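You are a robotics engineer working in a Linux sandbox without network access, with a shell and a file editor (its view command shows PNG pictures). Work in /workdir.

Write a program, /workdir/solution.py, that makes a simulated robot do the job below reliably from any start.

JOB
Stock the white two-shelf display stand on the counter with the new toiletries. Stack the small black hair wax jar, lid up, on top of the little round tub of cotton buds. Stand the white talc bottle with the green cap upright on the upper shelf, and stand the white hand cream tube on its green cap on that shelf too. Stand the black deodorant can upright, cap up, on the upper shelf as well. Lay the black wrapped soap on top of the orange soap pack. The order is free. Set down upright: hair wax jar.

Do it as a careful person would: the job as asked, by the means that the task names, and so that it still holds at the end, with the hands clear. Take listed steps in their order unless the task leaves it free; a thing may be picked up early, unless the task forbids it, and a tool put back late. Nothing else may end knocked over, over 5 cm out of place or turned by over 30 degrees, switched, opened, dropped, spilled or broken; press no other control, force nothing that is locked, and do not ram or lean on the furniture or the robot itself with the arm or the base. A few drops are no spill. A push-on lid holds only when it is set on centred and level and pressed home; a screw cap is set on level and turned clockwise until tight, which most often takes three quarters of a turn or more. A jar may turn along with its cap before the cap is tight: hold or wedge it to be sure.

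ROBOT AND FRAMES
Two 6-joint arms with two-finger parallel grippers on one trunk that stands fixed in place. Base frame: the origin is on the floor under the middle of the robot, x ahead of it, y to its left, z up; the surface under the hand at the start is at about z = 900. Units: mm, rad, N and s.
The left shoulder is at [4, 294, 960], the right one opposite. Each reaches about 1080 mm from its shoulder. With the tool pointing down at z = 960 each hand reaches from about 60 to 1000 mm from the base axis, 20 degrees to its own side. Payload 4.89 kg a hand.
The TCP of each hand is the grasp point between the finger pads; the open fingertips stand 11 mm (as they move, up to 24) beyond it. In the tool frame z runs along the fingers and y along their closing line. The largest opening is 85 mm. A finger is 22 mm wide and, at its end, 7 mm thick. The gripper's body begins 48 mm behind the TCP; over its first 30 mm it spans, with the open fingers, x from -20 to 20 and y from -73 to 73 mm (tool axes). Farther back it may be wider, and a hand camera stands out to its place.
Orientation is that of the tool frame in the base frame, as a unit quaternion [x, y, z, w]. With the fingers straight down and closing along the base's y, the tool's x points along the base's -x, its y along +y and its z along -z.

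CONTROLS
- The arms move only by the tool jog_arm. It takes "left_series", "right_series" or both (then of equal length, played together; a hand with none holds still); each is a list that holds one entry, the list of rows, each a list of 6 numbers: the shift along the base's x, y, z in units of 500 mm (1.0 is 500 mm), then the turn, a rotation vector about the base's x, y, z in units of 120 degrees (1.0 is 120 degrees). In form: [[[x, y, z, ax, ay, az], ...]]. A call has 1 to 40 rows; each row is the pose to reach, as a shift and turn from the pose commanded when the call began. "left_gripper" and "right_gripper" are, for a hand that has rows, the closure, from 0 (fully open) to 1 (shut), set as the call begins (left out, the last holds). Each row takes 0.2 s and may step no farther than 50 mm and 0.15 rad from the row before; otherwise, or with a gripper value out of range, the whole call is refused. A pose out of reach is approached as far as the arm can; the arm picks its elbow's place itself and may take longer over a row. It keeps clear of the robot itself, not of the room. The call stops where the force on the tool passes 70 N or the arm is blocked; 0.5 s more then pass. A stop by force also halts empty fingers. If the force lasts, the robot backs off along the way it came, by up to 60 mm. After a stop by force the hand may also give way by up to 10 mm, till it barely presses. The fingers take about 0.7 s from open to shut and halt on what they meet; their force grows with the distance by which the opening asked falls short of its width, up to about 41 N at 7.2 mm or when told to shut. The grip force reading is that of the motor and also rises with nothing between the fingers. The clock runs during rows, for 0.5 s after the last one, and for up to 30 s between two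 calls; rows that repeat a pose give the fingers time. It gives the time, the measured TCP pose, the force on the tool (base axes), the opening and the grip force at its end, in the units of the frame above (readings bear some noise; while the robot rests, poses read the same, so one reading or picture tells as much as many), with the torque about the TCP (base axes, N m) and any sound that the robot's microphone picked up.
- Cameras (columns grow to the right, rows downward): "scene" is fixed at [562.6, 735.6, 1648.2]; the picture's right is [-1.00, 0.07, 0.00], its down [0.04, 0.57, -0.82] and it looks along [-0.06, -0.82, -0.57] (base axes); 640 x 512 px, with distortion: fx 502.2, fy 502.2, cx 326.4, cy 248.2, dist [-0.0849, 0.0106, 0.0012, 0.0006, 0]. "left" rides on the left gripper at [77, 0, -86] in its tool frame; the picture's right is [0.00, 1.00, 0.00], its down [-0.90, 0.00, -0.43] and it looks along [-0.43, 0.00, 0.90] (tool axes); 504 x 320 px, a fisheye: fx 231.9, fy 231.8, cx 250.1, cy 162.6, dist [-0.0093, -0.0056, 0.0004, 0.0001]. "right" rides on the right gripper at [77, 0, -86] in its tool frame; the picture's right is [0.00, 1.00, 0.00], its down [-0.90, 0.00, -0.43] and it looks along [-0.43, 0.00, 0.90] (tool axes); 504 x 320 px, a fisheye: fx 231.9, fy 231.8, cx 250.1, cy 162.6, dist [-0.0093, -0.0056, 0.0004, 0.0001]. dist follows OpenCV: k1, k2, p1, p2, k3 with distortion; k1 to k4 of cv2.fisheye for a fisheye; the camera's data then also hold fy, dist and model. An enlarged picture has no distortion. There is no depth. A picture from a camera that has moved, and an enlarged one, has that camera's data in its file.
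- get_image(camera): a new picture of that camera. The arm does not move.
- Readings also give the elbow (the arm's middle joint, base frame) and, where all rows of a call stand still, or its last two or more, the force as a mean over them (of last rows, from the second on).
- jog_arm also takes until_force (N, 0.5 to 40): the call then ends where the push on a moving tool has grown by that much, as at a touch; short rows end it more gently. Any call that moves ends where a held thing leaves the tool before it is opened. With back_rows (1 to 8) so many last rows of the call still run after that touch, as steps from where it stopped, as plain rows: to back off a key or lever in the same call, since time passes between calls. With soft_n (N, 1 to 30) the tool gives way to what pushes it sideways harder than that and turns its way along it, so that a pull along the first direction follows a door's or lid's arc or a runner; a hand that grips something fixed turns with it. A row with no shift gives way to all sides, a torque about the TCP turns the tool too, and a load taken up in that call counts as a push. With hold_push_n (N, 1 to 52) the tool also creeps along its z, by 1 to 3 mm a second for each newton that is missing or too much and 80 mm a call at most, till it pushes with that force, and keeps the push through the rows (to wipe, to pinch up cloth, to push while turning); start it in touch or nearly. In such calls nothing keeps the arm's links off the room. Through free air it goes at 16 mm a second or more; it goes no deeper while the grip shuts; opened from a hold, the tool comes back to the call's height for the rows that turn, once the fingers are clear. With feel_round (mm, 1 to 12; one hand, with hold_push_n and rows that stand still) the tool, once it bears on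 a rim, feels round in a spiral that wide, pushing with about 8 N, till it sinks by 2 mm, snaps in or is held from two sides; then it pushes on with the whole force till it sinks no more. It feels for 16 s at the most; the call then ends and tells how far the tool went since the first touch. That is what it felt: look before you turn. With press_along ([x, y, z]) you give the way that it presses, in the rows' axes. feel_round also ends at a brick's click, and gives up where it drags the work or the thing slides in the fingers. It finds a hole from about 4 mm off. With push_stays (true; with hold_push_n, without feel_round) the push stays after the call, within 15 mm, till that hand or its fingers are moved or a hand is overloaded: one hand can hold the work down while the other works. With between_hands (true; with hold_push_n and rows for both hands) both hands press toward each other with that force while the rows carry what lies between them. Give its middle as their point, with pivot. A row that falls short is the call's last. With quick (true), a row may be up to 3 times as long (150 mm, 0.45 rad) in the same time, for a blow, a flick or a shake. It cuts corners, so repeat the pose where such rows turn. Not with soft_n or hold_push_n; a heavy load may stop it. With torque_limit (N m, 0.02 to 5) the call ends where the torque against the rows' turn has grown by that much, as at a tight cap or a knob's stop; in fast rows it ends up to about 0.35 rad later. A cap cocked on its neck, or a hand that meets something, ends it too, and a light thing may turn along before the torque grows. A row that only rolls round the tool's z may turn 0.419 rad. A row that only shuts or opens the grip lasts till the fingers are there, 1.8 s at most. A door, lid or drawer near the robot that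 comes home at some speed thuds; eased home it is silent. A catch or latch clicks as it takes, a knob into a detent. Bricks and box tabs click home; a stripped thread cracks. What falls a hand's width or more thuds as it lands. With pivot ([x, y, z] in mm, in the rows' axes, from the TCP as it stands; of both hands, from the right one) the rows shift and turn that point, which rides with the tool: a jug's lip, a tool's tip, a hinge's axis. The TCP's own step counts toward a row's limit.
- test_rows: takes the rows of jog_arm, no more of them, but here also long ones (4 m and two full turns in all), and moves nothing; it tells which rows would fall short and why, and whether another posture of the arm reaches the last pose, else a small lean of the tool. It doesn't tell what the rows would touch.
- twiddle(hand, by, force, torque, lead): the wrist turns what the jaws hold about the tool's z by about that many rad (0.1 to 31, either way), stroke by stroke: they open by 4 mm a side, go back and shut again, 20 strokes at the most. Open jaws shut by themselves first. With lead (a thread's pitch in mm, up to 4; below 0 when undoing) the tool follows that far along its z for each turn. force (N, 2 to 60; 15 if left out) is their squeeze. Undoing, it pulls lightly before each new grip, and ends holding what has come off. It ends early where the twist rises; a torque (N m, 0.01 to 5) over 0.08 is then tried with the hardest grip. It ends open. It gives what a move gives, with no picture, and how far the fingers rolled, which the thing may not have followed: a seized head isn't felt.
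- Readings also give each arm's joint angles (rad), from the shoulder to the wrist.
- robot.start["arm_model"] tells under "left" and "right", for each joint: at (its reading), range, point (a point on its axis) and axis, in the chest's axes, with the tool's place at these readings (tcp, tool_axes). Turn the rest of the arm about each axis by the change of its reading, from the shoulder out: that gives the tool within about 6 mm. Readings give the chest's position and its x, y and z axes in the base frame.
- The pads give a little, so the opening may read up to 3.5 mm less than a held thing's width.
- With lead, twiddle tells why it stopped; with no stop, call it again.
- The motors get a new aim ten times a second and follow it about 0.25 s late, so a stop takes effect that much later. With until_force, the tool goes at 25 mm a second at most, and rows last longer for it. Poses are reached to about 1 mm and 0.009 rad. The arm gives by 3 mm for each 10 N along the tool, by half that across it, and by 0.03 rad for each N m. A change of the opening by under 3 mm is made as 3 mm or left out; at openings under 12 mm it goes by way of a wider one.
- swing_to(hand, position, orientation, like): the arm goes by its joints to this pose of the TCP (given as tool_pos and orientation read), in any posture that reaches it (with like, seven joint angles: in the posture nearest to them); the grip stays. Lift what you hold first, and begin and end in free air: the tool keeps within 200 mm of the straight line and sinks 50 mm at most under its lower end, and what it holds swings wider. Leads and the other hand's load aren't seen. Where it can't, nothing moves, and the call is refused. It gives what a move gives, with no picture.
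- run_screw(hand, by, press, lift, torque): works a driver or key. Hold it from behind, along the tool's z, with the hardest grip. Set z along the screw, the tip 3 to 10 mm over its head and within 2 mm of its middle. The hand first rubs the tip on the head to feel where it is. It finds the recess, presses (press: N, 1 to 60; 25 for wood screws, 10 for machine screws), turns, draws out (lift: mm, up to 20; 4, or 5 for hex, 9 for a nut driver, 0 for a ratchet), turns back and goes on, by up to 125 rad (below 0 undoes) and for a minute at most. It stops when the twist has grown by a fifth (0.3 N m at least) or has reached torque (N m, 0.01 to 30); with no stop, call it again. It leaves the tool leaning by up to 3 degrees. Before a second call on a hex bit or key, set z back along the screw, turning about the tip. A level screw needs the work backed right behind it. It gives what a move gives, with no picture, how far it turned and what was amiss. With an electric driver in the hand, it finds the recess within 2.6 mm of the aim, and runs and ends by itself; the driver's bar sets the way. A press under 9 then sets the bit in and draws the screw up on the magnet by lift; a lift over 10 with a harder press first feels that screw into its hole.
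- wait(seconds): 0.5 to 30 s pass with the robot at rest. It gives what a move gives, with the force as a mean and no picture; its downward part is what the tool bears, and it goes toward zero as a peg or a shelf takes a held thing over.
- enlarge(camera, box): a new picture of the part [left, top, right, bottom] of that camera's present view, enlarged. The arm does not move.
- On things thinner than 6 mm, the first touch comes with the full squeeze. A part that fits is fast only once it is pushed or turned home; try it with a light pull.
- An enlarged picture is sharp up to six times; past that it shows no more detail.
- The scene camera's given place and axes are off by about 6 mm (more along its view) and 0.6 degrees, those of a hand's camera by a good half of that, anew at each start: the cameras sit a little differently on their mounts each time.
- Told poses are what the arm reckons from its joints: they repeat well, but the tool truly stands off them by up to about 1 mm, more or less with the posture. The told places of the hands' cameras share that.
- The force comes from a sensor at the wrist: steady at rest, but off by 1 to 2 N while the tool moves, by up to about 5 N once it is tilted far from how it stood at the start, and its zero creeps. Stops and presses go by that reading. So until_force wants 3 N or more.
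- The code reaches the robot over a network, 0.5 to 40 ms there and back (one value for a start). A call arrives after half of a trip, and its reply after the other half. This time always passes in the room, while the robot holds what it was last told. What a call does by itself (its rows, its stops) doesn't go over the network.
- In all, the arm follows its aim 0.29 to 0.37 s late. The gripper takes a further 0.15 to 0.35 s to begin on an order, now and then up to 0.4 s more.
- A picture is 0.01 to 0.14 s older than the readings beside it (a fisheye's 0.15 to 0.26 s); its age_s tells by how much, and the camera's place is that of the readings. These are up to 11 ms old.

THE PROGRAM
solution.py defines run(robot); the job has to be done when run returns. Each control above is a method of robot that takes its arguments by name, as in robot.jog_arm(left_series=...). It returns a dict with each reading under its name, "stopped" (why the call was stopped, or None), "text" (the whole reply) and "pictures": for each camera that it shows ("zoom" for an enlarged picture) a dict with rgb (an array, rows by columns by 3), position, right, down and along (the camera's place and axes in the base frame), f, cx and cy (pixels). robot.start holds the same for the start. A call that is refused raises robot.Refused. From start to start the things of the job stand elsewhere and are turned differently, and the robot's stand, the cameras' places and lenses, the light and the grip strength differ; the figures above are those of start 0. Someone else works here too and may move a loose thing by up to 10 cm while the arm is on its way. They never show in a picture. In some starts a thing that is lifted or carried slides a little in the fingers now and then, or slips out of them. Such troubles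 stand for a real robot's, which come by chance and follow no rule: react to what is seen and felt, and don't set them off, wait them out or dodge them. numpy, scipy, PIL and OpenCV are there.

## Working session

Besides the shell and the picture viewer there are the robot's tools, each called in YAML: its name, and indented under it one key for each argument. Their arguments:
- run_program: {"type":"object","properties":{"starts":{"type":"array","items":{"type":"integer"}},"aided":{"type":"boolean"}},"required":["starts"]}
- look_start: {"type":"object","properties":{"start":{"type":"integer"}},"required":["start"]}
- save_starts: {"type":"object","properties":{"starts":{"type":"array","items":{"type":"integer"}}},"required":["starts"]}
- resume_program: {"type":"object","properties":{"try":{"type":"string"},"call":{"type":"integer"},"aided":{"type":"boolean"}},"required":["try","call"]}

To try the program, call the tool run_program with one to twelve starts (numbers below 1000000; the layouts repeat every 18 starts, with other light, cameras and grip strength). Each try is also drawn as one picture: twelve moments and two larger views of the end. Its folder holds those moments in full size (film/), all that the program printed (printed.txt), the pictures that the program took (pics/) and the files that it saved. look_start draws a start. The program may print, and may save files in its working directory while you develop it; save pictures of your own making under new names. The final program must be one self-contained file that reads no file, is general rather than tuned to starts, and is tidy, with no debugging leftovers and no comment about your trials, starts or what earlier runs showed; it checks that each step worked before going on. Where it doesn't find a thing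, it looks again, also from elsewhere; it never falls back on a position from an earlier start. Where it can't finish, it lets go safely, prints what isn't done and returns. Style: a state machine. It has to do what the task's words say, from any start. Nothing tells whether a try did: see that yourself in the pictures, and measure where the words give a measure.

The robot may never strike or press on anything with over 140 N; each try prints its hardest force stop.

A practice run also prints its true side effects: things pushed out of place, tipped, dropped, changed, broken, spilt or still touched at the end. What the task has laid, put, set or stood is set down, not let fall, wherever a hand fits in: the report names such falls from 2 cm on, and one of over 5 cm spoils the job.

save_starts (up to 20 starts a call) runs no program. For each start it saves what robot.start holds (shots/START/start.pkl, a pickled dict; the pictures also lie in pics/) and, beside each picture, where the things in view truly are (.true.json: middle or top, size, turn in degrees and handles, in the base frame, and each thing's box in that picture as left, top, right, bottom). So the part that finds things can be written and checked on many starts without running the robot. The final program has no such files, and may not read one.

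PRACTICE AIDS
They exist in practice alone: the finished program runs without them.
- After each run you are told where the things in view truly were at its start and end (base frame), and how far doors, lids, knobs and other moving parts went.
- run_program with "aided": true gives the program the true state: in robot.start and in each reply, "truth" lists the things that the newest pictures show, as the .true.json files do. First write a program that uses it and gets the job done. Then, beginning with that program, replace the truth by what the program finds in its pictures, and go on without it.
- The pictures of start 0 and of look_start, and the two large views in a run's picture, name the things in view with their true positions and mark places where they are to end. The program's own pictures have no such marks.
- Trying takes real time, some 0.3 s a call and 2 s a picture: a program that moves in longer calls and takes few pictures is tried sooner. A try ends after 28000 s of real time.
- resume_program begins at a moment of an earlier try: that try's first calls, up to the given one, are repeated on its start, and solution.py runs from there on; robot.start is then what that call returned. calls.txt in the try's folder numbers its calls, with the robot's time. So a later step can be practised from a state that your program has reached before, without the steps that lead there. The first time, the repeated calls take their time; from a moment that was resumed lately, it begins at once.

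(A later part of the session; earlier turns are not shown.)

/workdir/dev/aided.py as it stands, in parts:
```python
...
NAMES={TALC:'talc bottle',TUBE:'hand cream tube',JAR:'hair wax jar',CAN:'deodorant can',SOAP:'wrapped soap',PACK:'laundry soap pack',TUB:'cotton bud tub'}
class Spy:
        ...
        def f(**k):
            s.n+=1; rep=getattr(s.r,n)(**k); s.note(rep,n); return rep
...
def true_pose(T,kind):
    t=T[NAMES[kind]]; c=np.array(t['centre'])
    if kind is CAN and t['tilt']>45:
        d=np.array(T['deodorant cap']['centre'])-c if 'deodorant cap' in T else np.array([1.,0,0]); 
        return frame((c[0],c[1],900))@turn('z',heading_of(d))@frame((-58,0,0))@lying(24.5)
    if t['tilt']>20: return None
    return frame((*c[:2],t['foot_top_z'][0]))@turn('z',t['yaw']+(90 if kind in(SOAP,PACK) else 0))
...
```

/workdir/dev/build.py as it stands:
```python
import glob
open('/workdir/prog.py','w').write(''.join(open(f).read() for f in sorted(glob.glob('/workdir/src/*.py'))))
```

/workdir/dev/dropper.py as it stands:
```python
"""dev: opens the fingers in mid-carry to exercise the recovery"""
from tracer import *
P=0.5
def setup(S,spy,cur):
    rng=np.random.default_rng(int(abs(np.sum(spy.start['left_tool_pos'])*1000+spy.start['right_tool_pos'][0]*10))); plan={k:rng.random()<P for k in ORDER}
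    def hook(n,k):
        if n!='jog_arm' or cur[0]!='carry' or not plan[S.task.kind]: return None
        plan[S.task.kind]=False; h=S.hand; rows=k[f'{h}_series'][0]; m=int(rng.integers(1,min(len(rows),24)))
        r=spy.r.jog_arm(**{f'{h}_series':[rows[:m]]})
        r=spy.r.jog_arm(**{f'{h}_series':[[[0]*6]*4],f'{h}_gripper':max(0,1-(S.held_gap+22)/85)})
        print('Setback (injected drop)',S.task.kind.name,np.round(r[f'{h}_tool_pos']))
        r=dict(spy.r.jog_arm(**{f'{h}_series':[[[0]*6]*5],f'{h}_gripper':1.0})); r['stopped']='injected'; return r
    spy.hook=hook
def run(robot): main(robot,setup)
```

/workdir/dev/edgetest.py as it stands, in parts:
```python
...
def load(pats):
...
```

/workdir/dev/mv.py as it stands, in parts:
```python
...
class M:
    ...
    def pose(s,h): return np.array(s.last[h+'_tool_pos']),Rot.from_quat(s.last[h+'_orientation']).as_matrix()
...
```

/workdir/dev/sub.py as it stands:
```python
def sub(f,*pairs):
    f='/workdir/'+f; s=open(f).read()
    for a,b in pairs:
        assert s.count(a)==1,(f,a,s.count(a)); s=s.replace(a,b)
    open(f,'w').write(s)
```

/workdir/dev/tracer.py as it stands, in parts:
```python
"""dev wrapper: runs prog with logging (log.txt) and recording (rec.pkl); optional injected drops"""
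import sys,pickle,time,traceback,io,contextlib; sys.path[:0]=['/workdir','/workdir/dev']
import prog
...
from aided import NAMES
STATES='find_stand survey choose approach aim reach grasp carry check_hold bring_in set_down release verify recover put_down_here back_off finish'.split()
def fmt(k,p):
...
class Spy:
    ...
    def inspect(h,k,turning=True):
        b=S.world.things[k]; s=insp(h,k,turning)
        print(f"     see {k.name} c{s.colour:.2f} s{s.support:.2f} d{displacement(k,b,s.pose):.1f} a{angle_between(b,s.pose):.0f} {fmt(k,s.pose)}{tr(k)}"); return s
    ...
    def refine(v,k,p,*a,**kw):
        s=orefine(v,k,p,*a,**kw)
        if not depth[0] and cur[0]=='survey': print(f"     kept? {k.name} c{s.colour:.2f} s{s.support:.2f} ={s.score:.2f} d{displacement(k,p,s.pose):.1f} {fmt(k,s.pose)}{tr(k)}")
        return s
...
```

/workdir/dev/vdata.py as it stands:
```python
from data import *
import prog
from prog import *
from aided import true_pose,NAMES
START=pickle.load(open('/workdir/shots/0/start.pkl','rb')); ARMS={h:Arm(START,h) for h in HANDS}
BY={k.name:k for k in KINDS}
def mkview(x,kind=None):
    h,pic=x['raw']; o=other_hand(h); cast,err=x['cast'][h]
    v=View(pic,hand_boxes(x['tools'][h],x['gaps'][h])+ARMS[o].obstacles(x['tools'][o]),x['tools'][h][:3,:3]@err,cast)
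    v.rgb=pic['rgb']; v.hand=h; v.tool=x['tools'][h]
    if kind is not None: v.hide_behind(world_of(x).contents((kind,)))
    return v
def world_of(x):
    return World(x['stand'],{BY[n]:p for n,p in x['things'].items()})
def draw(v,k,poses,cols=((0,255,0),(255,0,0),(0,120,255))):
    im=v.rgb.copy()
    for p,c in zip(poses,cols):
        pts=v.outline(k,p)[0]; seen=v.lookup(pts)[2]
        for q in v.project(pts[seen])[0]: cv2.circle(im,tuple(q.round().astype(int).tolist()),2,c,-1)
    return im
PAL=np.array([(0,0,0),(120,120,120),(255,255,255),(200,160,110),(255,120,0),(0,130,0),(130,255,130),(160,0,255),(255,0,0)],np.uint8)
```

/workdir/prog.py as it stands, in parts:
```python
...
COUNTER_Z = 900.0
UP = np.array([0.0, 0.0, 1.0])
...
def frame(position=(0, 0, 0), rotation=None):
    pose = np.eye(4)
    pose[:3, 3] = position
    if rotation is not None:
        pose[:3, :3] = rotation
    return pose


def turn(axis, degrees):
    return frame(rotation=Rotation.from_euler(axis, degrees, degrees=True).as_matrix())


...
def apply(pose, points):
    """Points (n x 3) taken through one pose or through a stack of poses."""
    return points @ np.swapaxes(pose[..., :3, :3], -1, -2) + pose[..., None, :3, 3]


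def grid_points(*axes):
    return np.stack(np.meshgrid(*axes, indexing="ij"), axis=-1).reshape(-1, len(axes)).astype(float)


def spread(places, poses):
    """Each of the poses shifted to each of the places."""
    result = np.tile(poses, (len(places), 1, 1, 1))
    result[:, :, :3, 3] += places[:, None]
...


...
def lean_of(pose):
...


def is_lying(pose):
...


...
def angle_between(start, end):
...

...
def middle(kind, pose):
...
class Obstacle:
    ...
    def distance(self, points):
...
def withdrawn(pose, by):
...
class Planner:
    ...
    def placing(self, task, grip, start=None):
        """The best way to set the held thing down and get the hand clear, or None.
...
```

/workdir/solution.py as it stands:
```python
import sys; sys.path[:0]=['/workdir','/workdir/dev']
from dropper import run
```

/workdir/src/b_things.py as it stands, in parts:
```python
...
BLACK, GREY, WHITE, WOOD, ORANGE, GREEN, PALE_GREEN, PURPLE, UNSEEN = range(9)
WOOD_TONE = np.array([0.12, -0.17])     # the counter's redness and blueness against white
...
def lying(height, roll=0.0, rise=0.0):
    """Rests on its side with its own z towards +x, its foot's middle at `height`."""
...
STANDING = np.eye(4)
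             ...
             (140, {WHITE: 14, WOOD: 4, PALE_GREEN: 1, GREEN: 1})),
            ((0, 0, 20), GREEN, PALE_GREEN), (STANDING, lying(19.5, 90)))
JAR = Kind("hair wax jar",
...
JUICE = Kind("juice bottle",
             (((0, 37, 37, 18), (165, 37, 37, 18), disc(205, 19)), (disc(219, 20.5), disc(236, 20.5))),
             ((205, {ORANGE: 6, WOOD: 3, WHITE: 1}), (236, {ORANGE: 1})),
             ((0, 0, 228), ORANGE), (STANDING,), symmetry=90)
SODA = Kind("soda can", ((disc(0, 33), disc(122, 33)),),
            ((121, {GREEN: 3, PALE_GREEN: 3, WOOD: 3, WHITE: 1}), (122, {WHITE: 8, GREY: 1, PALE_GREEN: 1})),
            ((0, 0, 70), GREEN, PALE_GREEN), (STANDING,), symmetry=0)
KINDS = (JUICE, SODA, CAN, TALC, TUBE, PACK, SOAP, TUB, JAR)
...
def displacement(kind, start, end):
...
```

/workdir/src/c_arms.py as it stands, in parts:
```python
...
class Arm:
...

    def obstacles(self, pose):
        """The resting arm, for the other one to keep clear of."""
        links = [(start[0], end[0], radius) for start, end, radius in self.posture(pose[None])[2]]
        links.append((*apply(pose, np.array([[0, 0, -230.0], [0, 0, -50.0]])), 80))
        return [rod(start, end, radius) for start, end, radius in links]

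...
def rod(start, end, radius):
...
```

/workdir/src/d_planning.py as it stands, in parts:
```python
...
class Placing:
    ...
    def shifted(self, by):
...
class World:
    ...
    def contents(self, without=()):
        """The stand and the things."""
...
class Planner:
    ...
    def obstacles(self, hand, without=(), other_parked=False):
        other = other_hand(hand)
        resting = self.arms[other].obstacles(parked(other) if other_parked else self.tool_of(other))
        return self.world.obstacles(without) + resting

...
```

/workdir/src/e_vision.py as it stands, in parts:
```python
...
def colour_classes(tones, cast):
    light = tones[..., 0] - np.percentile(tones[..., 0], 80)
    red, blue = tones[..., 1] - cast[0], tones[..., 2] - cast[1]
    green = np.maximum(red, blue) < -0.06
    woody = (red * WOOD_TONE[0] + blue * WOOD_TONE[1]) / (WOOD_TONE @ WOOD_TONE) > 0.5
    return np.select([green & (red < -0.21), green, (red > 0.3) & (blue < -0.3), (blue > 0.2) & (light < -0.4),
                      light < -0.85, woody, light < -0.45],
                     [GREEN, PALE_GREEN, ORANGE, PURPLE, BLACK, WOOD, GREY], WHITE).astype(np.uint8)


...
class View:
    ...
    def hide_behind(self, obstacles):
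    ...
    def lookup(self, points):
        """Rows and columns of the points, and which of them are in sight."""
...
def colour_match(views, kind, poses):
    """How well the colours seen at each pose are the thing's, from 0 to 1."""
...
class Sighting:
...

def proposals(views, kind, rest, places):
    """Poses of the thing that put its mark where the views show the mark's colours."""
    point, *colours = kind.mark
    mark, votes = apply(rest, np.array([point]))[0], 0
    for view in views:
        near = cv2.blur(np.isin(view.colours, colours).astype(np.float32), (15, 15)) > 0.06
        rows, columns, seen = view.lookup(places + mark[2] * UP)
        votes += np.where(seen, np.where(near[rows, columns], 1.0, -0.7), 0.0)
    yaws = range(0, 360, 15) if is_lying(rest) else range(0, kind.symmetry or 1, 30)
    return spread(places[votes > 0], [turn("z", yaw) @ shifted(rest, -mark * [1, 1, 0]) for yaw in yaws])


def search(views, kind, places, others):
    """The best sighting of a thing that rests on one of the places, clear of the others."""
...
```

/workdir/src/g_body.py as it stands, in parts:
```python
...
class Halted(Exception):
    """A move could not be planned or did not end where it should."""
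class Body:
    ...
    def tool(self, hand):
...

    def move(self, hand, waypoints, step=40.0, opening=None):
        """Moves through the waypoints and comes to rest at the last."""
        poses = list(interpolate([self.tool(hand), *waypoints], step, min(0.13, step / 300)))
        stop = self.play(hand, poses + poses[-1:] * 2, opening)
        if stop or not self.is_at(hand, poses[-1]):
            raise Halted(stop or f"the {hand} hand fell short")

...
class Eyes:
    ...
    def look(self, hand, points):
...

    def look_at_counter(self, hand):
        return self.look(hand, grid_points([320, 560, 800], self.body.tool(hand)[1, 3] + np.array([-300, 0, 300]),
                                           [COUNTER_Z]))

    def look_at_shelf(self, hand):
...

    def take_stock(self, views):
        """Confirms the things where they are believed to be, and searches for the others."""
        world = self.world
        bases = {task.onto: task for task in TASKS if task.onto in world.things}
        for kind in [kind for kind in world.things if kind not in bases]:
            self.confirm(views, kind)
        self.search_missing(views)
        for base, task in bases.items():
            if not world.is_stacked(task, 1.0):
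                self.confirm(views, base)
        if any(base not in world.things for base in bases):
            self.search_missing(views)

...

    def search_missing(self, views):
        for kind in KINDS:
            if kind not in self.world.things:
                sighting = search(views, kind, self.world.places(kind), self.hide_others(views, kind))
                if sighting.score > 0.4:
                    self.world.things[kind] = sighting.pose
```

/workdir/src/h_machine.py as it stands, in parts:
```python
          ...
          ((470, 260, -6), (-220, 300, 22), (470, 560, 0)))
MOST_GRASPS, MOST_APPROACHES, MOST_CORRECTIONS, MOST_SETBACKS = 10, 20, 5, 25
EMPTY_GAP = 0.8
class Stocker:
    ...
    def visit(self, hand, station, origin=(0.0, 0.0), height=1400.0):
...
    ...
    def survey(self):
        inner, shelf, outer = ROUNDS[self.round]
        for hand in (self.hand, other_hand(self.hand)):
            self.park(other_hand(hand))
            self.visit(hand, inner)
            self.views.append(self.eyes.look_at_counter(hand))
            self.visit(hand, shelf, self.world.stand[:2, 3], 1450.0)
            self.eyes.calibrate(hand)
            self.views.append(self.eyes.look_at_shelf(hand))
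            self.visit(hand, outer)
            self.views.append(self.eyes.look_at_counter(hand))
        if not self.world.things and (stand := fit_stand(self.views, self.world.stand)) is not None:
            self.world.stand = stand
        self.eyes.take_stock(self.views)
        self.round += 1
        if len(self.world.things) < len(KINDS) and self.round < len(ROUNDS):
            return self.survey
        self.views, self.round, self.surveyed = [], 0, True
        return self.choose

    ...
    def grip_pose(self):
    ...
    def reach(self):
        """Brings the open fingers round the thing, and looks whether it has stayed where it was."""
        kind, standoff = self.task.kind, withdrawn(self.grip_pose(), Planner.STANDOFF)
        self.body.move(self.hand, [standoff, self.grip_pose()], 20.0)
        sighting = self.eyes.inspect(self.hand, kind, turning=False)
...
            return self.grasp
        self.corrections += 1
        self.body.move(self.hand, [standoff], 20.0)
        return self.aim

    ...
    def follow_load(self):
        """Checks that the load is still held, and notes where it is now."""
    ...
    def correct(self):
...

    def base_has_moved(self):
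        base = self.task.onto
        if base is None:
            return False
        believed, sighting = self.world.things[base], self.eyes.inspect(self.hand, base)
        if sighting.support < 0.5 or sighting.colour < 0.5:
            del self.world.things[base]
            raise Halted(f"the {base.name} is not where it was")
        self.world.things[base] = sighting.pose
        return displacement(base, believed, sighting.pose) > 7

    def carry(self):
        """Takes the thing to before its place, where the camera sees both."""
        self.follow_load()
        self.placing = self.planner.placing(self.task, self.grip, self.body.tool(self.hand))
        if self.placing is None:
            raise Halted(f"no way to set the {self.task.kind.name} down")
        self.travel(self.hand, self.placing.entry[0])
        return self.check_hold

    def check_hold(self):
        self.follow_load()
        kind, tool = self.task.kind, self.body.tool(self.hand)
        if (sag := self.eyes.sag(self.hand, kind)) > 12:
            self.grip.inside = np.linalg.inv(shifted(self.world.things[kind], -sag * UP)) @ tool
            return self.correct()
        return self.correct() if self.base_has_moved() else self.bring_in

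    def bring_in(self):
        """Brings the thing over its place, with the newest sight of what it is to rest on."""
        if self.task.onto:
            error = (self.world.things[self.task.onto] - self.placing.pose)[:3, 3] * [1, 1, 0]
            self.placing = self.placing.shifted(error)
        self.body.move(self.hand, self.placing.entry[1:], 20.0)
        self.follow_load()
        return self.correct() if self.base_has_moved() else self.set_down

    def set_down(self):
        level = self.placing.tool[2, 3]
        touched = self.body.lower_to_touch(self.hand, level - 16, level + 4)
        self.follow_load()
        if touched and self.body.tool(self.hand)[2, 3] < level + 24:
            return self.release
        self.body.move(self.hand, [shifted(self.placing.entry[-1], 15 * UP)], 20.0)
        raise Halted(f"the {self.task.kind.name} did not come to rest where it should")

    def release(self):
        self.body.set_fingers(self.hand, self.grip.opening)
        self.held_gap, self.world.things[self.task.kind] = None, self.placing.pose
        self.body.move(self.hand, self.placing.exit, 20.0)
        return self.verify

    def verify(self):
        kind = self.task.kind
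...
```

```bash
cd /workdir; python3 - <<'E'
import sys; sys.path[:0]=['/workdir/dev']
from sub import sub
sub('src/b_things.py',("(STANDING, lying(19.5, 90)))","(STANDING, lying(20, 90, -4)))"))
sub('src/c_arms.py',("""        return [rod(start, end, radius) for start, end, radius in links]""","""        links.append((self.base - 150 * UP, self.base, 80))
        return [rod(start, end, radius + margin) for start, end, radius in links]"""),
 ("def obstacles(self, pose):","def obstacles(self, pose, margin=0.0):"))
sub('src/d_planning.py',("else self.tool_of(other))","else self.tool_of(other), 25.0)"))
sub('src/e_vision.py',
 ("    green = np.maximum(red, blue) < -0.06\n","    green = (red < 0.06) & (blue * WOOD_TONE[0] - red * WOOD_TONE[1] < -0.085 * np.linalg.norm(WOOD_TONE))\n"),
 ('''    """Poses of the thing that put its mark where the views show the mark's colours."""
    point, *colours = kind.mark
    mark, votes = apply(rest, np.array([point]))[0], 0
    for view in views:
        near = cv2.blur(np.isin(view.colours, colours).astype(np.float32), (15, 15)) > 0.06
        rows, columns, seen = view.lookup(places + mark[2] * UP)
        votes += np.where(seen, np.where(near[rows, columns], 1.0, -0.7), 0.0)
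    yaws = range(0, 360, 15) if is_lying(rest) else range(0, kind.symmetry or 1, 30)
    return spread(places[votes > 0], [turn("z", yaw) @ shifted(rest, -mark * [1, 1, 0]) for yaw in yaws])
''','''    """Poses that put the thing's mark on the mark's colours, or its middle on whatever covers the counter."""
    point, *colours = kind.mark
    counter = places[places[:, 2] < COUNTER_Z + 1]
    yaws = range(0, 360, 15) if is_lying(rest) else range(0, kind.symmetry or 1, 30)
    poses = []
    for point, colours, least, doubt, places in ((point, colours, 0.06, 0.7, places),
                                                 (kind.height / 2 * UP, np.setdiff1d(range(UNSEEN), WOOD), 0.4, 1.5, counter)):
        mark, votes = apply(rest, np.array([point]))[0], 0
        for view in views:
            near = cv2.blur(np.isin(view.colours, colours).astype(np.float32), (15, 15)) > least
            rows, columns, seen = view.lookup(places + mark[2] * UP)
            votes += np.where(seen, np.where(near[rows, columns], 1.0, -doubt), 0.0)
        poses.append(spread(places[votes > 0], [turn("z", yaw) @ shifted(rest, -mark * [1, 1, 0]) for yaw in yaws]))
    return np.concatenate(poses)
'''))
E
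python3 dev/build.py; cat > dev/searchtest.py <<'E'
"""first survey of each run: search against truth"""
from vdata import *
from multiprocessing import Pool
import time
def one(f):
    R=pickle.load(open(f,'rb')); S=[]
    for x in R:
        if x['tag']=='survey' and x['stand'] is not None: S.append(x)
        elif S: break
    S=S[:8 if len(S) in(8,16,24) else 6]
    if len(S)<6 or len({x['raw'][0] for x in S})<2: return None
    V=[mkview(x) for x in S]; W=World(S[-1]['stand']); T=S[-1]['truth']; out=[]; t0=time.process_time()
    for k in KINDS:
        o=W.contents()
        for v in V: v.hide_behind(o)
        s=search(V,k,W.places(k),o); W.things[k]=s.pose
        if k in NAMES: t=true_pose(T,k); e=displacement(k,t,s.pose)+(99 if angle_between(frame(rotation=np.eye(3)),np.eye(4))>1 or is_lying(t)!=is_lying(s.pose) else 0); a=angle_between(t,s.pose); a=min(a%180,180-a%180) if k.symmetry else 0
        else: c=T.get({JUICE:'orange juice bottle',SODA:'drink can'}[k]); e=np.hypot(*(s.pose[:2,3]-c['centre'][:2])) if c else 0; a=0
        out.append((s.colour,s.support,s.score,e,a))
    return f.split('/')[-2],np.array(out),time.process_time()-t0
if __name__=='__main__':
    R=[r for r in Pool(2).map(one,sorted(sum((glob.glob(f'/workdir/runs/{p}/rec.pkl') for p in sys.argv[1:]),[]))) if r]
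    A=np.array([r[1] for r in R]); print(len(R),'runs, cpu',np.mean([r[2] for r in R]).round(1))
    for i,k in enumerate(KINDS):
        a=A[:,i]; print(f"{k.name:17s} c {np.median(a[:,0]):.2f}/{a[:,0].min():.2f} s {np.median(a[:,1]):.2f}/{a[:,1].min():.2f} = {np.median(a[:,2]):.2f}/{a[:,2].min():.2f} err {np.median(a[:,3]):.1f}/{a[:,3].max():.1f} ang {np.median(a[:,4]):.0f}/{a[:,4].max():.0f}",[r[0] for r in R if r[1][i,3]>9 or r[1][i,4]>15 or r[1][i,2]<.5])
E
cd dev; time python3 searchtest.py '00[89]_*' '010_*'
```

```text
19 runs, cpu 28.1
juice bottle      c 0.97/0.94 s 0.70/0.63 = 0.68/0.61 err 2.2/6.0 ang 0/0 []
soda can          c 0.88/0.75 s 0.73/0.54 = 0.61/0.41 err 1.5/9.0 ang 0/0 ['009_start56']
deodorant can     c 0.91/0.87 s 0.86/0.81 = 0.79/0.71 err 2.6/5.2 ang 0/0 []
talc bottle       c 0.92/0.81 s 0.86/0.71 = 0.77/0.65 err 2.9/5.6 ang 3/16 ['009_start59']
hand cream tube   c 0.85/0.75 s 0.75/0.67 = 0.64/0.50 err 2.1/6.5 ang 1/8 []
orange soap pack  c 0.98/0.96 s 0.84/0.68 = 0.83/0.65 err 3.4/6.6 ang 0/2 []
wrapped soap      c 0.86/0.68 s 0.76/0.53 = 0.64/0.37 err 2.4/17.0 ang 0/1 ['010_start68']
cotton bud tub    c 0.99/0.97 s 0.61/0.54 = 0.60/0.53 err 3.1/7.9 ang 0/0 []
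hair wax jar      c 0.91/0.79 s 0.93/0.83 = 0.86/0.66 err 2.2/3.4 ang 0/0 []
real	4m42.534s
user	8m34.888s
sys	0m26.096s
```

```bash
cd /workdir; python3 - <<'E'
import sys; sys.path[:0]=['/workdir/dev']
from sub import sub
s=open('src/e_vision.py').read()
s=s[:s.index('def proposals')]+'''def proposals(views, kind, rest, places, point, colours, least):
    """Poses that put a point of the thing where the views show at least a share of the colours."""
    mark, votes = apply(rest, np.array([point]))[0], 0
    for view in views:
        near = cv2.blur(np.isin(view.colours, colours).astype(np.float32), (15, 15)) > least
        rows, columns, seen = view.lookup(places + mark[2] * UP)
        votes += np.where(seen, np.where(near[rows, columns], 1.0, -0.7 - 2 * least), 0.0)
    yaws = range(0, 360, 15) if is_lying(rest) else range(0, kind.symmetry or 1, 30)
    return spread(places[votes > 0], [turn("z", yaw) @ shifted(rest, -mark * [1, 1, 0]) for yaw in yaws])


def seeds(views, kind, poses):
    """The poses whose colours match best, with their match, each well apart from those before it."""
    match = np.concatenate([[], *(colour_match(views, kind, poses[k:k + 2000]) for k in range(0, len(poses), 2000))])
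    double = 2 * np.arctan2(poses[:, 1, 0], poses[:, 0, 0])
    keys = np.c_[poses[:, :3, 3], middle(kind, poses), 22 * np.cos(double), 22 * np.sin(double)]
    top = match.max(initial=0.0)
    for tried in range(150):
        if match.max(initial=0.0) < max(0.45, top * (0.6 if tried < 16 else 0.9)):
            return
        seed = np.argmax(match)
        yield poses[seed], match[seed]
        match[np.linalg.norm(keys - keys[seed], axis=1) < 30] = 0


def search(views, kind, places, others):
    """The best sighting of a thing that rests on one of the places, clear of the others.

    It is sought by its mark's colours and, failing that, among whatever covers the counter's wood.
    """
    def clear(poses):
        axis = apply(poses, np.outer([0.25, 0.5, 0.75], kind.height * UP))
        return np.min([other.distance(axis) for other in others], axis=(0, -1)) > 0

    def worth(sighting):
        return sighting.score * (0.93 if lean_of(sighting.pose) > 135 else 1.0) * clear(sighting.pose)

    best = Sighting(STANDING)
    clues = ((places, kind.mark[0], kind.mark[1:], 0.06),
             (places[places[:, 2] < COUNTER_Z + 1], kind.height / 2 * UP, np.setdiff1d(range(UNSEEN), WOOD), 0.4))
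    for clue in clues:
        for rest in kind.rests:
            poses = proposals(views, kind, rest, *clue)
            for pose, match in seeds(views, kind, poses[clear(poses)]):
                if match < worth(best):
                    break
                best = max(best, refine(views, kind, pose), key=worth)
        nudges = [turn("z", yaw)[:3, 0] * 16 for yaw in range(0, 360, 60)]
        best = max(best, *(refine(views, kind, shifted(best.pose, nudge)) for nudge in nudges), key=worth)
        if best.score > 0.55:
            break
    return best


'''
open('src/e_vision.py','w').write(s)
sub('src/g_body.py',
 ('''    def look_at_counter(self, hand):
        return self.look(hand, grid_points([320, 560, 800], self.body.tool(hand)[1, 3] + np.array([-300, 0, 300]),
                                           [COUNTER_Z]))
''','''    def look_at_counter(self, hand, inwards=0.0):
        y = self.body.tool(hand)[1, 3] - self.body.arms[hand].side * inwards
        return self.look(hand, grid_points([320, 560, 800], [y - 300, y, y + 300], [COUNTER_Z]))
'''),
 ("def take_stock(self, views):","def take_stock(self, views, least_score):"),
 ("        self.search_missing(views)\n        for base","        self.search_missing(views, least_score)\n        for base"),
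 ("            self.search_missing(views)\n","            self.search_missing(views, least_score)\n"),
 ("def search_missing(self, views):","def search_missing(self, views, least_score):"),
 ("if sighting.score > 0.4:","if sighting.score > least_score:"))
sub('src/h_machine.py',
 ("""            self.visit(hand, outer)
            self.views.append(self.eyes.look_at_counter(hand))
""","""            self.visit(hand, outer)
            self.views += [self.eyes.look_at_counter(hand), self.eyes.look_at_counter(hand, 400.0)]
"""),
 ("self.eyes.take_stock(self.views)","self.eyes.take_stock(self.views, LEAST_SCORES[self.round])"),
 ("MOST_GRASPS, MOST_APPROACHES, MOST_CORRECTIONS, MOST_SETBACKS =","LEAST_SCORES = (0.48, 0.4, 0.32)\nMOST_GRASPS, MOST_APPROACHES, MOST_CORRECTIONS, MOST_SETBACKS ="),
 ("        self.body.move(self.hand, [standoff, self.grip_pose()], 20.0)\n","        self.body.move(self.hand, [standoff, withdrawn(self.grip_pose(), 45)], 20.0)\n        self.body.move(self.hand, [self.grip_pose()], 5.0, until_force=12.0)\n"))
sub('src/g_body.py',("def move(self, hand, waypoints, step=40.0, opening=None):","def move(self, hand, waypoints, step=40.0, opening=None, **options):"),
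 ("poses + poses[-1:] * 2, opening)","poses + poses[-1:] * 2, opening, **options)"))
s=open('src/h_machine.py').read()
a,b=s.index('    def base_has_moved'),s.index('    def carry')
s=s[:a]+s[b:]
a,b=s.index('        return self.correct() if self.base_has_moved() else self.bring_in'),s.index('    def set_down')
s=s[:a]+'''        self.body.move(self.hand, self.placing.entry[1:], 20.0)
        return self.align if self.task.onto else self.set_down

    def align(self):
        """Centres the load over what it is to rest on, as the camera sees that now."""
        self.follow_load()
        base = self.task.onto
        sighting = self.eyes.inspect(self.hand, base)
        if sighting.support < 0.45 or sighting.colour < 0.5:
            del self.world.things[base]
            raise Halted(f"the {base.name} is not where it was")
        self.world.things[base] = sighting.pose
        error = (sighting.pose - self.placing.pose)[:3, 3] * [1, 1, 0]
        if np.linalg.norm(error) > 10:
            return self.correct()
        self.placing = self.placing.shifted(error)
        self.body.move(self.hand, self.placing.entry[-1:], 20.0)
        return self.set_down

'''+s[b:]
s=s.replace('"""Takes the thing to before its place, where the camera sees both."""','"""Takes the thing to free air before its place."""').replace("    def check_hold(self):\n",'    def check_hold(self):\n        """Looks whether the thing still hangs as it was gripped; if so, brings it over its place."""\n')
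open('src/h_machine.py','w').write(s)
sub('dev/tracer.py',("check_hold bring_in","check_hold align"))
E
python3 dev/build.py; cd dev; time python3 searchtest.py '009_start5[69]' '010_start6[89]' '010_start70' '009_start6[27]'
```

```text
7 runs, cpu 17.3
juice bottle      c 0.97/0.95 s 0.71/0.69 = 0.68/0.67 err 2.7/5.1 ang 0/0 []
soda can          c 0.88/0.77 s 0.74/0.63 = 0.63/0.57 err 3.4/9.0 ang 0/0 []
deodorant can     c 0.90/0.87 s 0.89/0.84 = 0.79/0.76 err 3.7/5.2 ang 0/0 []
talc bottle       c 0.90/0.85 s 0.86/0.76 = 0.77/0.71 err 3.4/5.8 ang 2/4 []
hand cream tube   c 0.85/0.75 s 0.69/0.67 = 0.57/0.51 err 2.6/6.3 ang 1/6 []
orange soap pack  c 0.98/0.96 s 0.82/0.68 = 0.80/0.65 err 4.5/6.6 ang 0/2 []
wrapped soap      c 0.88/0.81 s 0.75/0.72 = 0.66/0.61 err 2.8/4.3 ang 1/1 []
cotton bud tub    c 0.99/0.98 s 0.57/0.55 = 0.56/0.54 err 3.2/7.9 ang 0/0 []
hair wax jar      c 0.90/0.85 s 0.92/0.84 = 0.82/0.74 err 2.5/5.0 ang 0/0 []
real	1m6.191s
user	1m59.952s
sys	0m4.419s
```

```bash
cd /workdir; cp prog.py solution.py
```

```text
(no output)
```

run_program:
  starts: [73,74,75,76]

```text
start 73: the program ran to its end; ended at 235 s after 117 calls; force stops 0; side effects: none; picture: runs/011_start73/film.png
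truly, at the start (base frame, mm): hair wax jar middle [538.0, 130.0, 928.0], turned 90.0 degrees; cotton bud tub middle [886.0, 200.0, 1215.0], turned 90.0 degrees; talc bottle middle [619.0, -327.0, 981.0], turned 47.0 degrees; upper display shelf top [886.0, 0.0, 1174.0], turned 0.0 degrees; hand cream tube middle [487.0, 231.0, 970.0], turned -146.0 degrees; deodorant can middle [606.0, 240.0, 924.0], turned 90.0 degrees; wrapped soap middle [710.0, -150.0, 917.0], turned -8.0 degrees; laundry soap pack middle [836.0, -150.0, 929.0], turned 90.0 degrees; lid middle [630.0, 360.0, 1129.0], turned -100.0 degrees
truly, at the end (base frame, mm): hair wax jar middle [883.0, 199.0, 1287.0], turned 95.0 degrees; talc bottle middle [888.0, -179.0, 1255.0], turned 4.0 degrees; upper display shelf top [886.0, 0.0, 1174.0], turned 0.0 degrees; hand cream tube middle [888.0, -60.0, 1244.0], turned -171.0 degrees; deodorant can middle [890.0, 60.0, 1232.0], turned 78.0 degrees; wrapped soap middle [836.0, -149.0, 963.0], turned -90.0 degrees; laundry soap pack middle [836.0, -150.0, 929.0], turned 90.0 degrees
truly, parts that move: light switch rocker turns from -7 (shut) to 7 (open) degrees: 7 at the start, 7 to 7 on the way, 7 at the end; top drawer unit drawer slides from 0 (shut) to 475 (open) mm: 0 at the start, 0 to 0 on the way, 0 at the end; second drawer unit drawer slides from 0 (shut) to 475 (open) mm: 0 at the start, 0 to 0 on the way, 0 at the end
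Done: talc bottle upright on the upper shelf
Done: hand cream tube on its cap on the upper shelf
Done: deodorant can upright on the upper shelf
Done: hair wax jar on the cotton bud tub
Done: wrapped soap on the orange soap pack

start 74: the program ran to its end; ended at 269 s after 133 calls; force stops 0; side effects: none; picture: runs/011_start74/film.png
truly, at the start (base frame, mm): hair wax jar middle [438.0, 180.0, 928.0], turned 90.0 degrees; cotton bud tub middle [786.0, 250.0, 1215.0], turned 90.0 degrees; talc bottle middle [489.0, -323.0, 981.0], turned -122.0 degrees; upper display shelf top [786.0, 50.0, 1174.0], turned 0.0 degrees; hand cream tube middle [614.0, 93.0, 970.0], turned -62.0 degrees; deodorant can middle [506.0, 290.0, 924.0], turned 90.0 degrees; wrapped soap middle [431.0, -6.0, 917.0], turned -48.0 degrees; laundry soap pack middle [736.0, -100.0, 929.0], turned 90.0 degrees; lid middle [530.0, 410.0, 1129.0], turned -100.0 degrees; talc cap middle [489.0, -323.0, 1055.0], turned -122.0 degrees
truly, at the end (base frame, mm): hair wax jar middle [785.0, 250.0, 1287.0], turned 75.0 degrees; cotton bud tub middle [786.0, 250.0, 1215.0], turned 90.0 degrees; talc bottle middle [785.0, -130.0, 1255.0], turned -30.0 degrees; upper display shelf top [786.0, 50.0, 1174.0], turned 0.0 degrees; hand cream tube middle [781.0, -10.0, 1244.0], turned -88.0 degrees; deodorant can middle [785.0, 131.0, 1232.0], turned 78.0 degrees; wrapped soap middle [734.0, -99.0, 963.0], turned -89.0 degrees; laundry soap pack middle [736.0, -100.0, 929.0], turned 90.0 degrees; lid middle [530.0, 410.0, 1129.0], turned -100.0 degrees
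truly, parts that move: light switch rocker turns from -7 (shut) to 7 (open) degrees: 7 at the start, 7 to 7 on the way, 7 at the end; top drawer unit drawer slides from 0 (shut) to 475 (open) mm: 0 at the start, 0 to 0 on the way, 0 at the end; second drawer unit drawer slides from 0 (shut) to 475 (open) mm: 0 at the start, 0 to 0 on the way, 0 at the end; left stock cupboard door turns from 0 (shut) to 108 (open) degrees: 0 at the start, 0 to 0 on the way, 0 at the end
Done: talc bottle upright on the upper shelf
Done: hand cream tube on its cap on the upper shelf
Done: deodorant can upright on the upper shelf
Done: hair wax jar on the cotton bud tub
Done: wrapped soap on the orange soap pack

start 75: the program ran to its end; ended at 230 s after 117 calls; force stops 0; side effects: none; picture: runs/011_start75/film.png
truly, at the start (base frame, mm): hair wax jar middle [488.0, 130.0, 928.0], turned 90.0 degrees; cotton bud tub middle [836.0, 200.0, 1215.0], turned 90.0 degrees; talc bottle middle [454.0, -131.0, 981.0], turned 84.0 degrees; upper display shelf top [836.0, 0.0, 1174.0], turned 0.0 degrees; hand cream tube middle [541.0, 55.0, 970.0], turned -81.0 degrees; deodorant can middle [556.0, 240.0, 924.0], turned 90.0 degrees; wrapped soap middle [577.0, -108.0, 917.0], turned -87.0 degrees; laundry soap pack middle [786.0, -150.0, 929.0], turned 90.0 degrees; talc cap middle [454.0, -131.0, 1055.0], turned 84.0 degrees; lid middle [580.0, 360.0, 1129.0], turned -100.0 degrees
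truly, at the end (base frame, mm): hair wax jar middle [836.0, 200.0, 1287.0], turned 105.0 degrees; cotton bud tub middle [836.0, 200.0, 1215.0], turned 90.0 degrees; talc bottle middle [832.0, -180.0, 1255.0], turned 3.0 degrees; upper display shelf top [836.0, 0.0, 1174.0], turned 0.0 degrees; hand cream tube middle [833.0, -60.0, 1244.0], turned -91.0 degrees; deodorant can middle [833.0, 80.0, 1232.0], turned 94.0 degrees; wrapped soap middle [787.0, -150.0, 963.0], turned -91.0 degrees; laundry soap pack middle [786.0, -150.0, 929.0], turned 90.0 degrees
truly, parts that move: top drawer unit drawer slides from 0 (shut) to 475 (open) mm: 0 at the start, 0 to 0 on the way, 0 at the end; second drawer unit drawer slides from 0 (shut) to 475 (open) mm: 0 at the start, 0 to 0 on the way, 0 at the end; left stock cupboard door turns from 0 (shut) to 108 (open) degrees: 0 at the start, 0 to 0 on the way, 0 at the end
Done: talc bottle upright on the upper shelf
Done: hand cream tube on its cap on the upper shelf
Done: deodorant can upright on the upper shelf
Done: hair wax jar on the cotton bud tub
Done: wrapped soap on the orange soap pack

start 76: the program ran to its end; ended at 375 s after 195 calls; force stops 0; side effects: none; picture: runs/011_start76/film.png
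truly, at the start (base frame, mm): hair wax jar middle [488.0, 130.0, 928.0], turned 90.0 degrees; cotton bud tub middle [836.0, 200.0, 1215.0], turned 90.0 degrees; talc bottle middle [633.0, -402.0, 981.0], turned 159.0 degrees; upper display shelf top [836.0, 0.0, 1174.0], turned 0.0 degrees; hand cream tube middle [494.0, -147.0, 970.0], turned -165.0 degrees; deodorant can middle [556.0, 240.0, 924.0], turned 90.0 degrees; wrapped soap middle [557.0, -262.0, 917.0], turned -8.0 degrees; laundry soap pack middle [786.0, -150.0, 929.0], turned 90.0 degrees; lid middle [580.0, 360.0, 1129.0], turned -100.0 degrees
truly, at the end (base frame, mm): hair wax jar middle [834.0, 200.0, 1287.0], turned 100.0 degrees; cotton bud tub middle [836.0, 200.0, 1215.0], turned 90.0 degrees; talc bottle middle [831.0, -180.0, 1255.0], turned 180.0 degrees; upper display shelf top [836.0, 0.0, 1174.0], turned 0.0 degrees; hand cream tube middle [832.0, -60.0, 1244.0], turned 58.0 degrees; deodorant can middle [834.0, 80.0, 1232.0], turned 94.0 degrees; wrapped soap middle [786.0, -151.0, 963.0], turned 90.0 degrees; laundry soap pack middle [786.0, -150.0, 929.0], turned 90.0 degrees
truly, parts that move: light switch rocker turns from -7 (shut) to 7 (open) degrees: 7 at the start, 7 to 7 on the way, 7 at the end; top drawer unit drawer slides from 0 (shut) to 475 (open) mm: 0 at the start, 0 to 0 on the way, 0 at the end; second drawer unit drawer slides from 0 (shut) to 475 (open) mm: 0 at the start, 0 to 0 on the way, 0 at the end; right stock cupboard door turns from 0 (shut) to 108 (open) degrees: 0 at the start, 0 to 0 on the way, 0 at the end
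Setback: stopped in row 24 (left hand): the held thing left the tool; the commanded pose is now the measured one
Setback: stopped in row 4 (left hand): the held thing left the tool; the commanded pose is now the measured one
Done: talc bottle upright on the upper shelf
Done: hand cream tube on its cap on the upper shelf
Done: deodorant can upright on the upper shelf
Done: hair wax jar on the cotton bud tub
Done: wrapped soap on the orange soap pack
```

```bash
cd /workdir; cmp prog.py solution.py && echo same; cp solution.py dev/fallback_v1.py; cat src/h_machine.py
```

```text
same
# ---------------------------------------------------------------- the state machine

# Where a hand looks from, as (x, y to its own side, tilt): over the counter, at the shelf (relative to
# the stand), and over the counter's end. A later round is used when an earlier one has missed something.
ROUNDS = (((520, 130, 0), (-230, 170, 22), (520, 390, 0)),
          ((440, 40, 10), (-330, 60, 32), (430, 480, 12)),
          ((470, 260, -6), (-220, 300, 22), (470, 560, 0)))
LEAST_SCORES = (0.48, 0.4, 0.32)
MOST_GRASPS, MOST_APPROACHES, MOST_CORRECTIONS, MOST_SETBACKS = 10, 20, 5, 25
EMPTY_GAP = 0.8


class Stocker:
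    """Each state is a method that does one step, checks it and returns the next state."""

    def __init__(self, robot):
        self.body, self.world = Body(robot), World()
        self.eyes = Eyes(self.body, self.world)
        self.planner = Planner(self.body.arms, self.world, self.body.tool)
        self.task = self.grip = self.placing = None
        self.hand = HANDS[0]
        self.held_gap = None            # the opening at which the load was gripped; None with empty hands
        self.views, self.round = [], 0
        self.surveyed = False           # nothing has been handled since the last survey
        self.corrections = 0            # made since the present grip was chosen
        self.grasps, self.approaches, self.setbacks = collections.Counter(), collections.Counter(), 0

    def run(self):
        state = self.find_stand
        while state:
            try:
                state = state()
            except (Halted, self.body.robot.Refused) as reason:
                print(f"Setback: {reason}")
                self.setbacks += 1
                state = self.recover if self.setbacks < MOST_SETBACKS + 3 else None
        for task in TASKS:
            print(f"{'Done' if self.world.fulfils(task) else 'NOT DONE'}: {task.wording}")

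    # ------------------------------------------------------------ moving

    def travel(self, hand, goal, opening=None):
        """Moves along a planned route, with the load if there is one."""
        self.hand, carrying = hand, self.held_gap is not None
        load = load_points(self.task.kind, self.grip.inside) if carrying else None
        obstacles = self.planner.obstacles(hand, (self.task.kind,) if carrying else ())
        for _ in range(4):
            route = self.planner.route(hand, self.body.tool(hand), goal, max(opening or 0, self.body.gap(hand)),
                                       obstacles, load)
            if route:
                return self.body.move(hand, route, 30.0 if carrying else 40.0, opening)
        raise Halted(f"no route for the {hand} hand")

    def park(self, hand):
        if not self.body.is_at(hand, parked(hand)):
            self.travel(hand, parked(hand))

    def visit(self, hand, station, origin=(0.0, 0.0), height=1400.0):
        """Takes the hand to a lookout, or as near to it as the arm gets with ease."""
        (x, y, tilt), arm = station, self.body.arms[hand]
        poses = np.array([tool_pose((origin[0] + x - back, origin[1] + arm.side * y, height), 0, tilt + back / 10)
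                          for back in range(0, 150, 15)])
        comfort = arm.comfort(poses, MAX_GAP, self.planner.obstacles(hand))
        self.travel(hand, poses[np.argmax(np.minimum(comfort, 0.6))], MAX_GAP)

    def lose_sight(self):
        self.world.things.pop(self.task.kind, None)
        self.surveyed = False

    # ------------------------------------------------------------ looking round

    def find_stand(self):
        for hand in HANDS:
            self.visit(hand, ROUNDS[0][0] if self.round == 0 else ROUNDS[self.round][2])
            self.eyes.calibrate(hand)
            self.views.append(self.eyes.look_at_counter(hand))
        self.world.stand = find_stand(self.views)
        if self.world.stand is not None:
            self.views, self.round = [], 0
            return self.survey
        self.round += 1
        return self.find_stand if self.round < len(ROUNDS) else self.finish

    def survey(self):
        inner, shelf, outer = ROUNDS[self.round]
        for hand in (self.hand, other_hand(self.hand)):
            self.park(other_hand(hand))
            self.visit(hand, inner)
            self.views.append(self.eyes.look_at_counter(hand))
            self.visit(hand, shelf, self.world.stand[:2, 3], 1450.0)
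            self.eyes.calibrate(hand)
            self.views.append(self.eyes.look_at_shelf(hand))
            self.visit(hand, outer)
            self.views += [self.eyes.look_at_counter(hand), self.eyes.look_at_counter(hand, 400.0)]
        if not self.world.things and (stand := fit_stand(self.views, self.world.stand)) is not None:
            self.world.stand = stand
        self.eyes.take_stock(self.views, LEAST_SCORES[self.round])
        self.round += 1
        if len(self.world.things) < len(KINDS) and self.round < len(ROUNDS):
            return self.survey
        self.views, self.round, self.surveyed = [], 0, True
        return self.choose

    def choose(self):
        waiting = [task for task in TASKS if self.world.knows(task) and not self.world.fulfils(task)
                   and self.grasps[task.kind] < MOST_GRASPS and self.approaches[task.kind] < MOST_APPROACHES]
        for task in waiting + [task.detour() for task in waiting]:
            if grip := self.planner.plan(task):
                self.task, self.grip, self.corrections = task, grip, 0
                return self.approach
        return self.finish if self.surveyed else self.survey

    # ------------------------------------------------------------ taking a thing

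    def grip_pose(self):
        return self.world.things[self.task.kind] @ self.grip.inside

    def approach(self):
        self.approaches[self.task.kind] += 1
        self.surveyed = False
        self.park(other_hand(self.grip.hand))
        self.travel(self.grip.hand, withdrawn(self.grip_pose(), Planner.STANDOFF), self.grip.opening)
        return self.aim

    def aim(self):
        kind = self.task.kind
        believed, sighting = self.world.things[kind], self.eyes.inspect(self.hand, kind)
        if sighting.support < 0.55 or sighting.colour < 0.5:
            self.lose_sight()
            return self.back_off
        self.world.things[kind] = sighting.pose
        if displacement(kind, believed, sighting.pose) > 8 or angle_between(believed, sighting.pose) > 12:
            return self.choose
        return self.reach

    def reach(self):
        """Brings the open fingers round the thing, and looks whether it has stayed where it was."""
        kind, standoff = self.task.kind, withdrawn(self.grip_pose(), Planner.STANDOFF)
        self.body.move(self.hand, [standoff, withdrawn(self.grip_pose(), 45)], 20.0)
        self.body.move(self.hand, [self.grip_pose()], 5.0, until_force=12.0)
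        sighting = self.eyes.inspect(self.hand, kind, turning=False)
        if self.corrections or sighting.support > 0.5 and displacement(kind, self.world.things[kind], sighting.pose) < 8:
            return self.grasp
        self.corrections += 1
        self.body.move(self.hand, [standoff], 20.0)
        return self.aim

    def grasp(self):
        self.grasps[self.task.kind] += 1
        self.body.set_fingers(self.hand, 0.0)
        if abs(self.body.gap(self.hand) - self.grip.width) > 11:
            print(f"Missed the {self.task.kind.name}")
            self.lose_sight()
            return self.back_off
        self.held_gap = self.body.gap(self.hand)
        self.body.move(self.hand, [shifted(self.body.tool(self.hand), Planner.LIFT * UP)], 20.0)
        return self.carry

    # ------------------------------------------------------------ setting it down

    def follow_load(self):
        """Checks that the load is still held, and notes where it is now."""
        if abs(self.body.gap(self.hand) - self.held_gap) > 8:
            raise Halted(f"the {self.task.kind.name} is no longer held as it was")
        self.world.things[self.task.kind] = self.body.tool(self.hand) @ np.linalg.inv(self.grip.inside)

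    def correct(self):
        self.corrections += 1
        if self.corrections > MOST_CORRECTIONS:
            raise Halted(f"things keep shifting round the {self.task.kind.name}")
        return self.carry

    def carry(self):
        """Takes the thing to free air before its place."""
        self.follow_load()
        self.placing = self.planner.placing(self.task, self.grip, self.body.tool(self.hand))
        if self.placing is None:
            raise Halted(f"no way to set the {self.task.kind.name} down")
        self.travel(self.hand, self.placing.entry[0])
        return self.check_hold

    def check_hold(self):
        """Looks whether the thing still hangs as it was gripped; if so, brings it over its place."""
        self.follow_load()
        kind, tool = self.task.kind, self.body.tool(self.hand)
        if (sag := self.eyes.sag(self.hand, kind)) > 12:
            self.grip.inside = np.linalg.inv(shifted(self.world.things[kind], -sag * UP)) @ tool
            return self.correct()
        self.body.move(self.hand, self.placing.entry[1:], 20.0)
        return self.align if self.task.onto else self.set_down

    def align(self):
        """Centres the load over what it is to rest on, as the camera sees that now."""
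        self.follow_load()
        base = self.task.onto
        sighting = self.eyes.inspect(self.hand, base)
        if sighting.support < 0.45 or sighting.colour < 0.5:
            del self.world.things[base]
            raise Halted(f"the {base.name} is not where it was")
        self.world.things[base] = sighting.pose
        error = (sighting.pose - self.placing.pose)[:3, 3] * [1, 1, 0]
        if np.linalg.norm(error) > 10:
            return self.correct()
        self.placing = self.placing.shifted(error)
        self.body.move(self.hand, self.placing.entry[-1:], 20.0)
        return self.set_down

    def set_down(self):
        level = self.placing.tool[2, 3]
        touched = self.body.lower_to_touch(self.hand, level - 16, level + 4)
        self.follow_load()
        if touched and self.body.tool(self.hand)[2, 3] < level + 24:
            return self.release
        self.body.move(self.hand, [shifted(self.placing.entry[-1], 15 * UP)], 20.0)
        raise Halted(f"the {self.task.kind.name} did not come to rest where it should")

    def release(self):
        self.body.set_fingers(self.hand, self.grip.opening)
        self.held_gap, self.world.things[self.task.kind] = None, self.placing.pose
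        self.body.move(self.hand, self.placing.exit, 20.0)
        return self.verify

    def verify(self):
        kind = self.task.kind
        sighting = self.eyes.inspect(self.hand, kind)
        if sighting.support < 0.5 or sighting.colour < 0.4:
            self.lose_sight()
            return self.survey
        self.world.things[kind] = sighting.pose
        return self.choose if self.world.fulfils(self.task) else self.survey

    # ------------------------------------------------------------ when something has gone wrong

    def recover(self):
        self.views, self.round, self.surveyed = [], 0, False
        if self.held_gap is None:
            return self.back_off
        self.body.rest()
        gap = self.body.gap(self.hand)
        if gap < EMPTY_GAP:
            self.lose_sight()
            return self.back_off
        if self.task.aside or abs(gap - self.held_gap) > 8 or self.setbacks >= MOST_SETBACKS:
            return self.put_down_here
        self.task = self.task.detour()
        return self.carry

    def put_down_here(self):
        """Lowers the load straight down, as far as the hand has room, and lets it go."""
        tool = self.body.tool(self.hand)
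        way = interpolate([tool, shifted(tool, (COUNTER_Z - tool[2, 3]) * UP)], 5.0)
        room = self.body.arms[self.hand].comfort(way, self.grip.opening, self.planner.obstacles(self.hand, (self.task.kind,)))
        self.body.lower_to_touch(self.hand, way[np.argmax(room < 0.1)][2, 3] + 5)
        self.lose_sight()
        return self.back_off

    def back_off(self):
        """Opens the fingers and takes the hand clear by the freest short way."""
        hand = self.hand
        opening = max(self.body.gap(hand), self.grip.opening if self.grip else 0.0)
        self.body.set_fingers(hand, opening)
        self.held_gap, tool = None, self.body.tool(hand)
        if tool[2, 3] < 1380:
            ways = [[tool, withdrawn(tool, 25), shifted(withdrawn(tool, 25), 110 * UP)], [tool, withdrawn(tool, 110)],
                    [tool, backed(tool, 110, 20)], [tool, withdrawn(tool, 40)]]
            self.body.move(hand, self.planner.best_of(hand, ways, opening, self.planner.obstacles(hand))[1:], 20.0)
        if self.setbacks >= MOST_SETBACKS:
            return self.finish
        return self.find_stand if self.world.stand is None else self.survey

    def finish(self):
        for hand in (self.hand, other_hand(self.hand)):
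            self.park(hand)


def run(robot):
    Stocker(robot).run()
```

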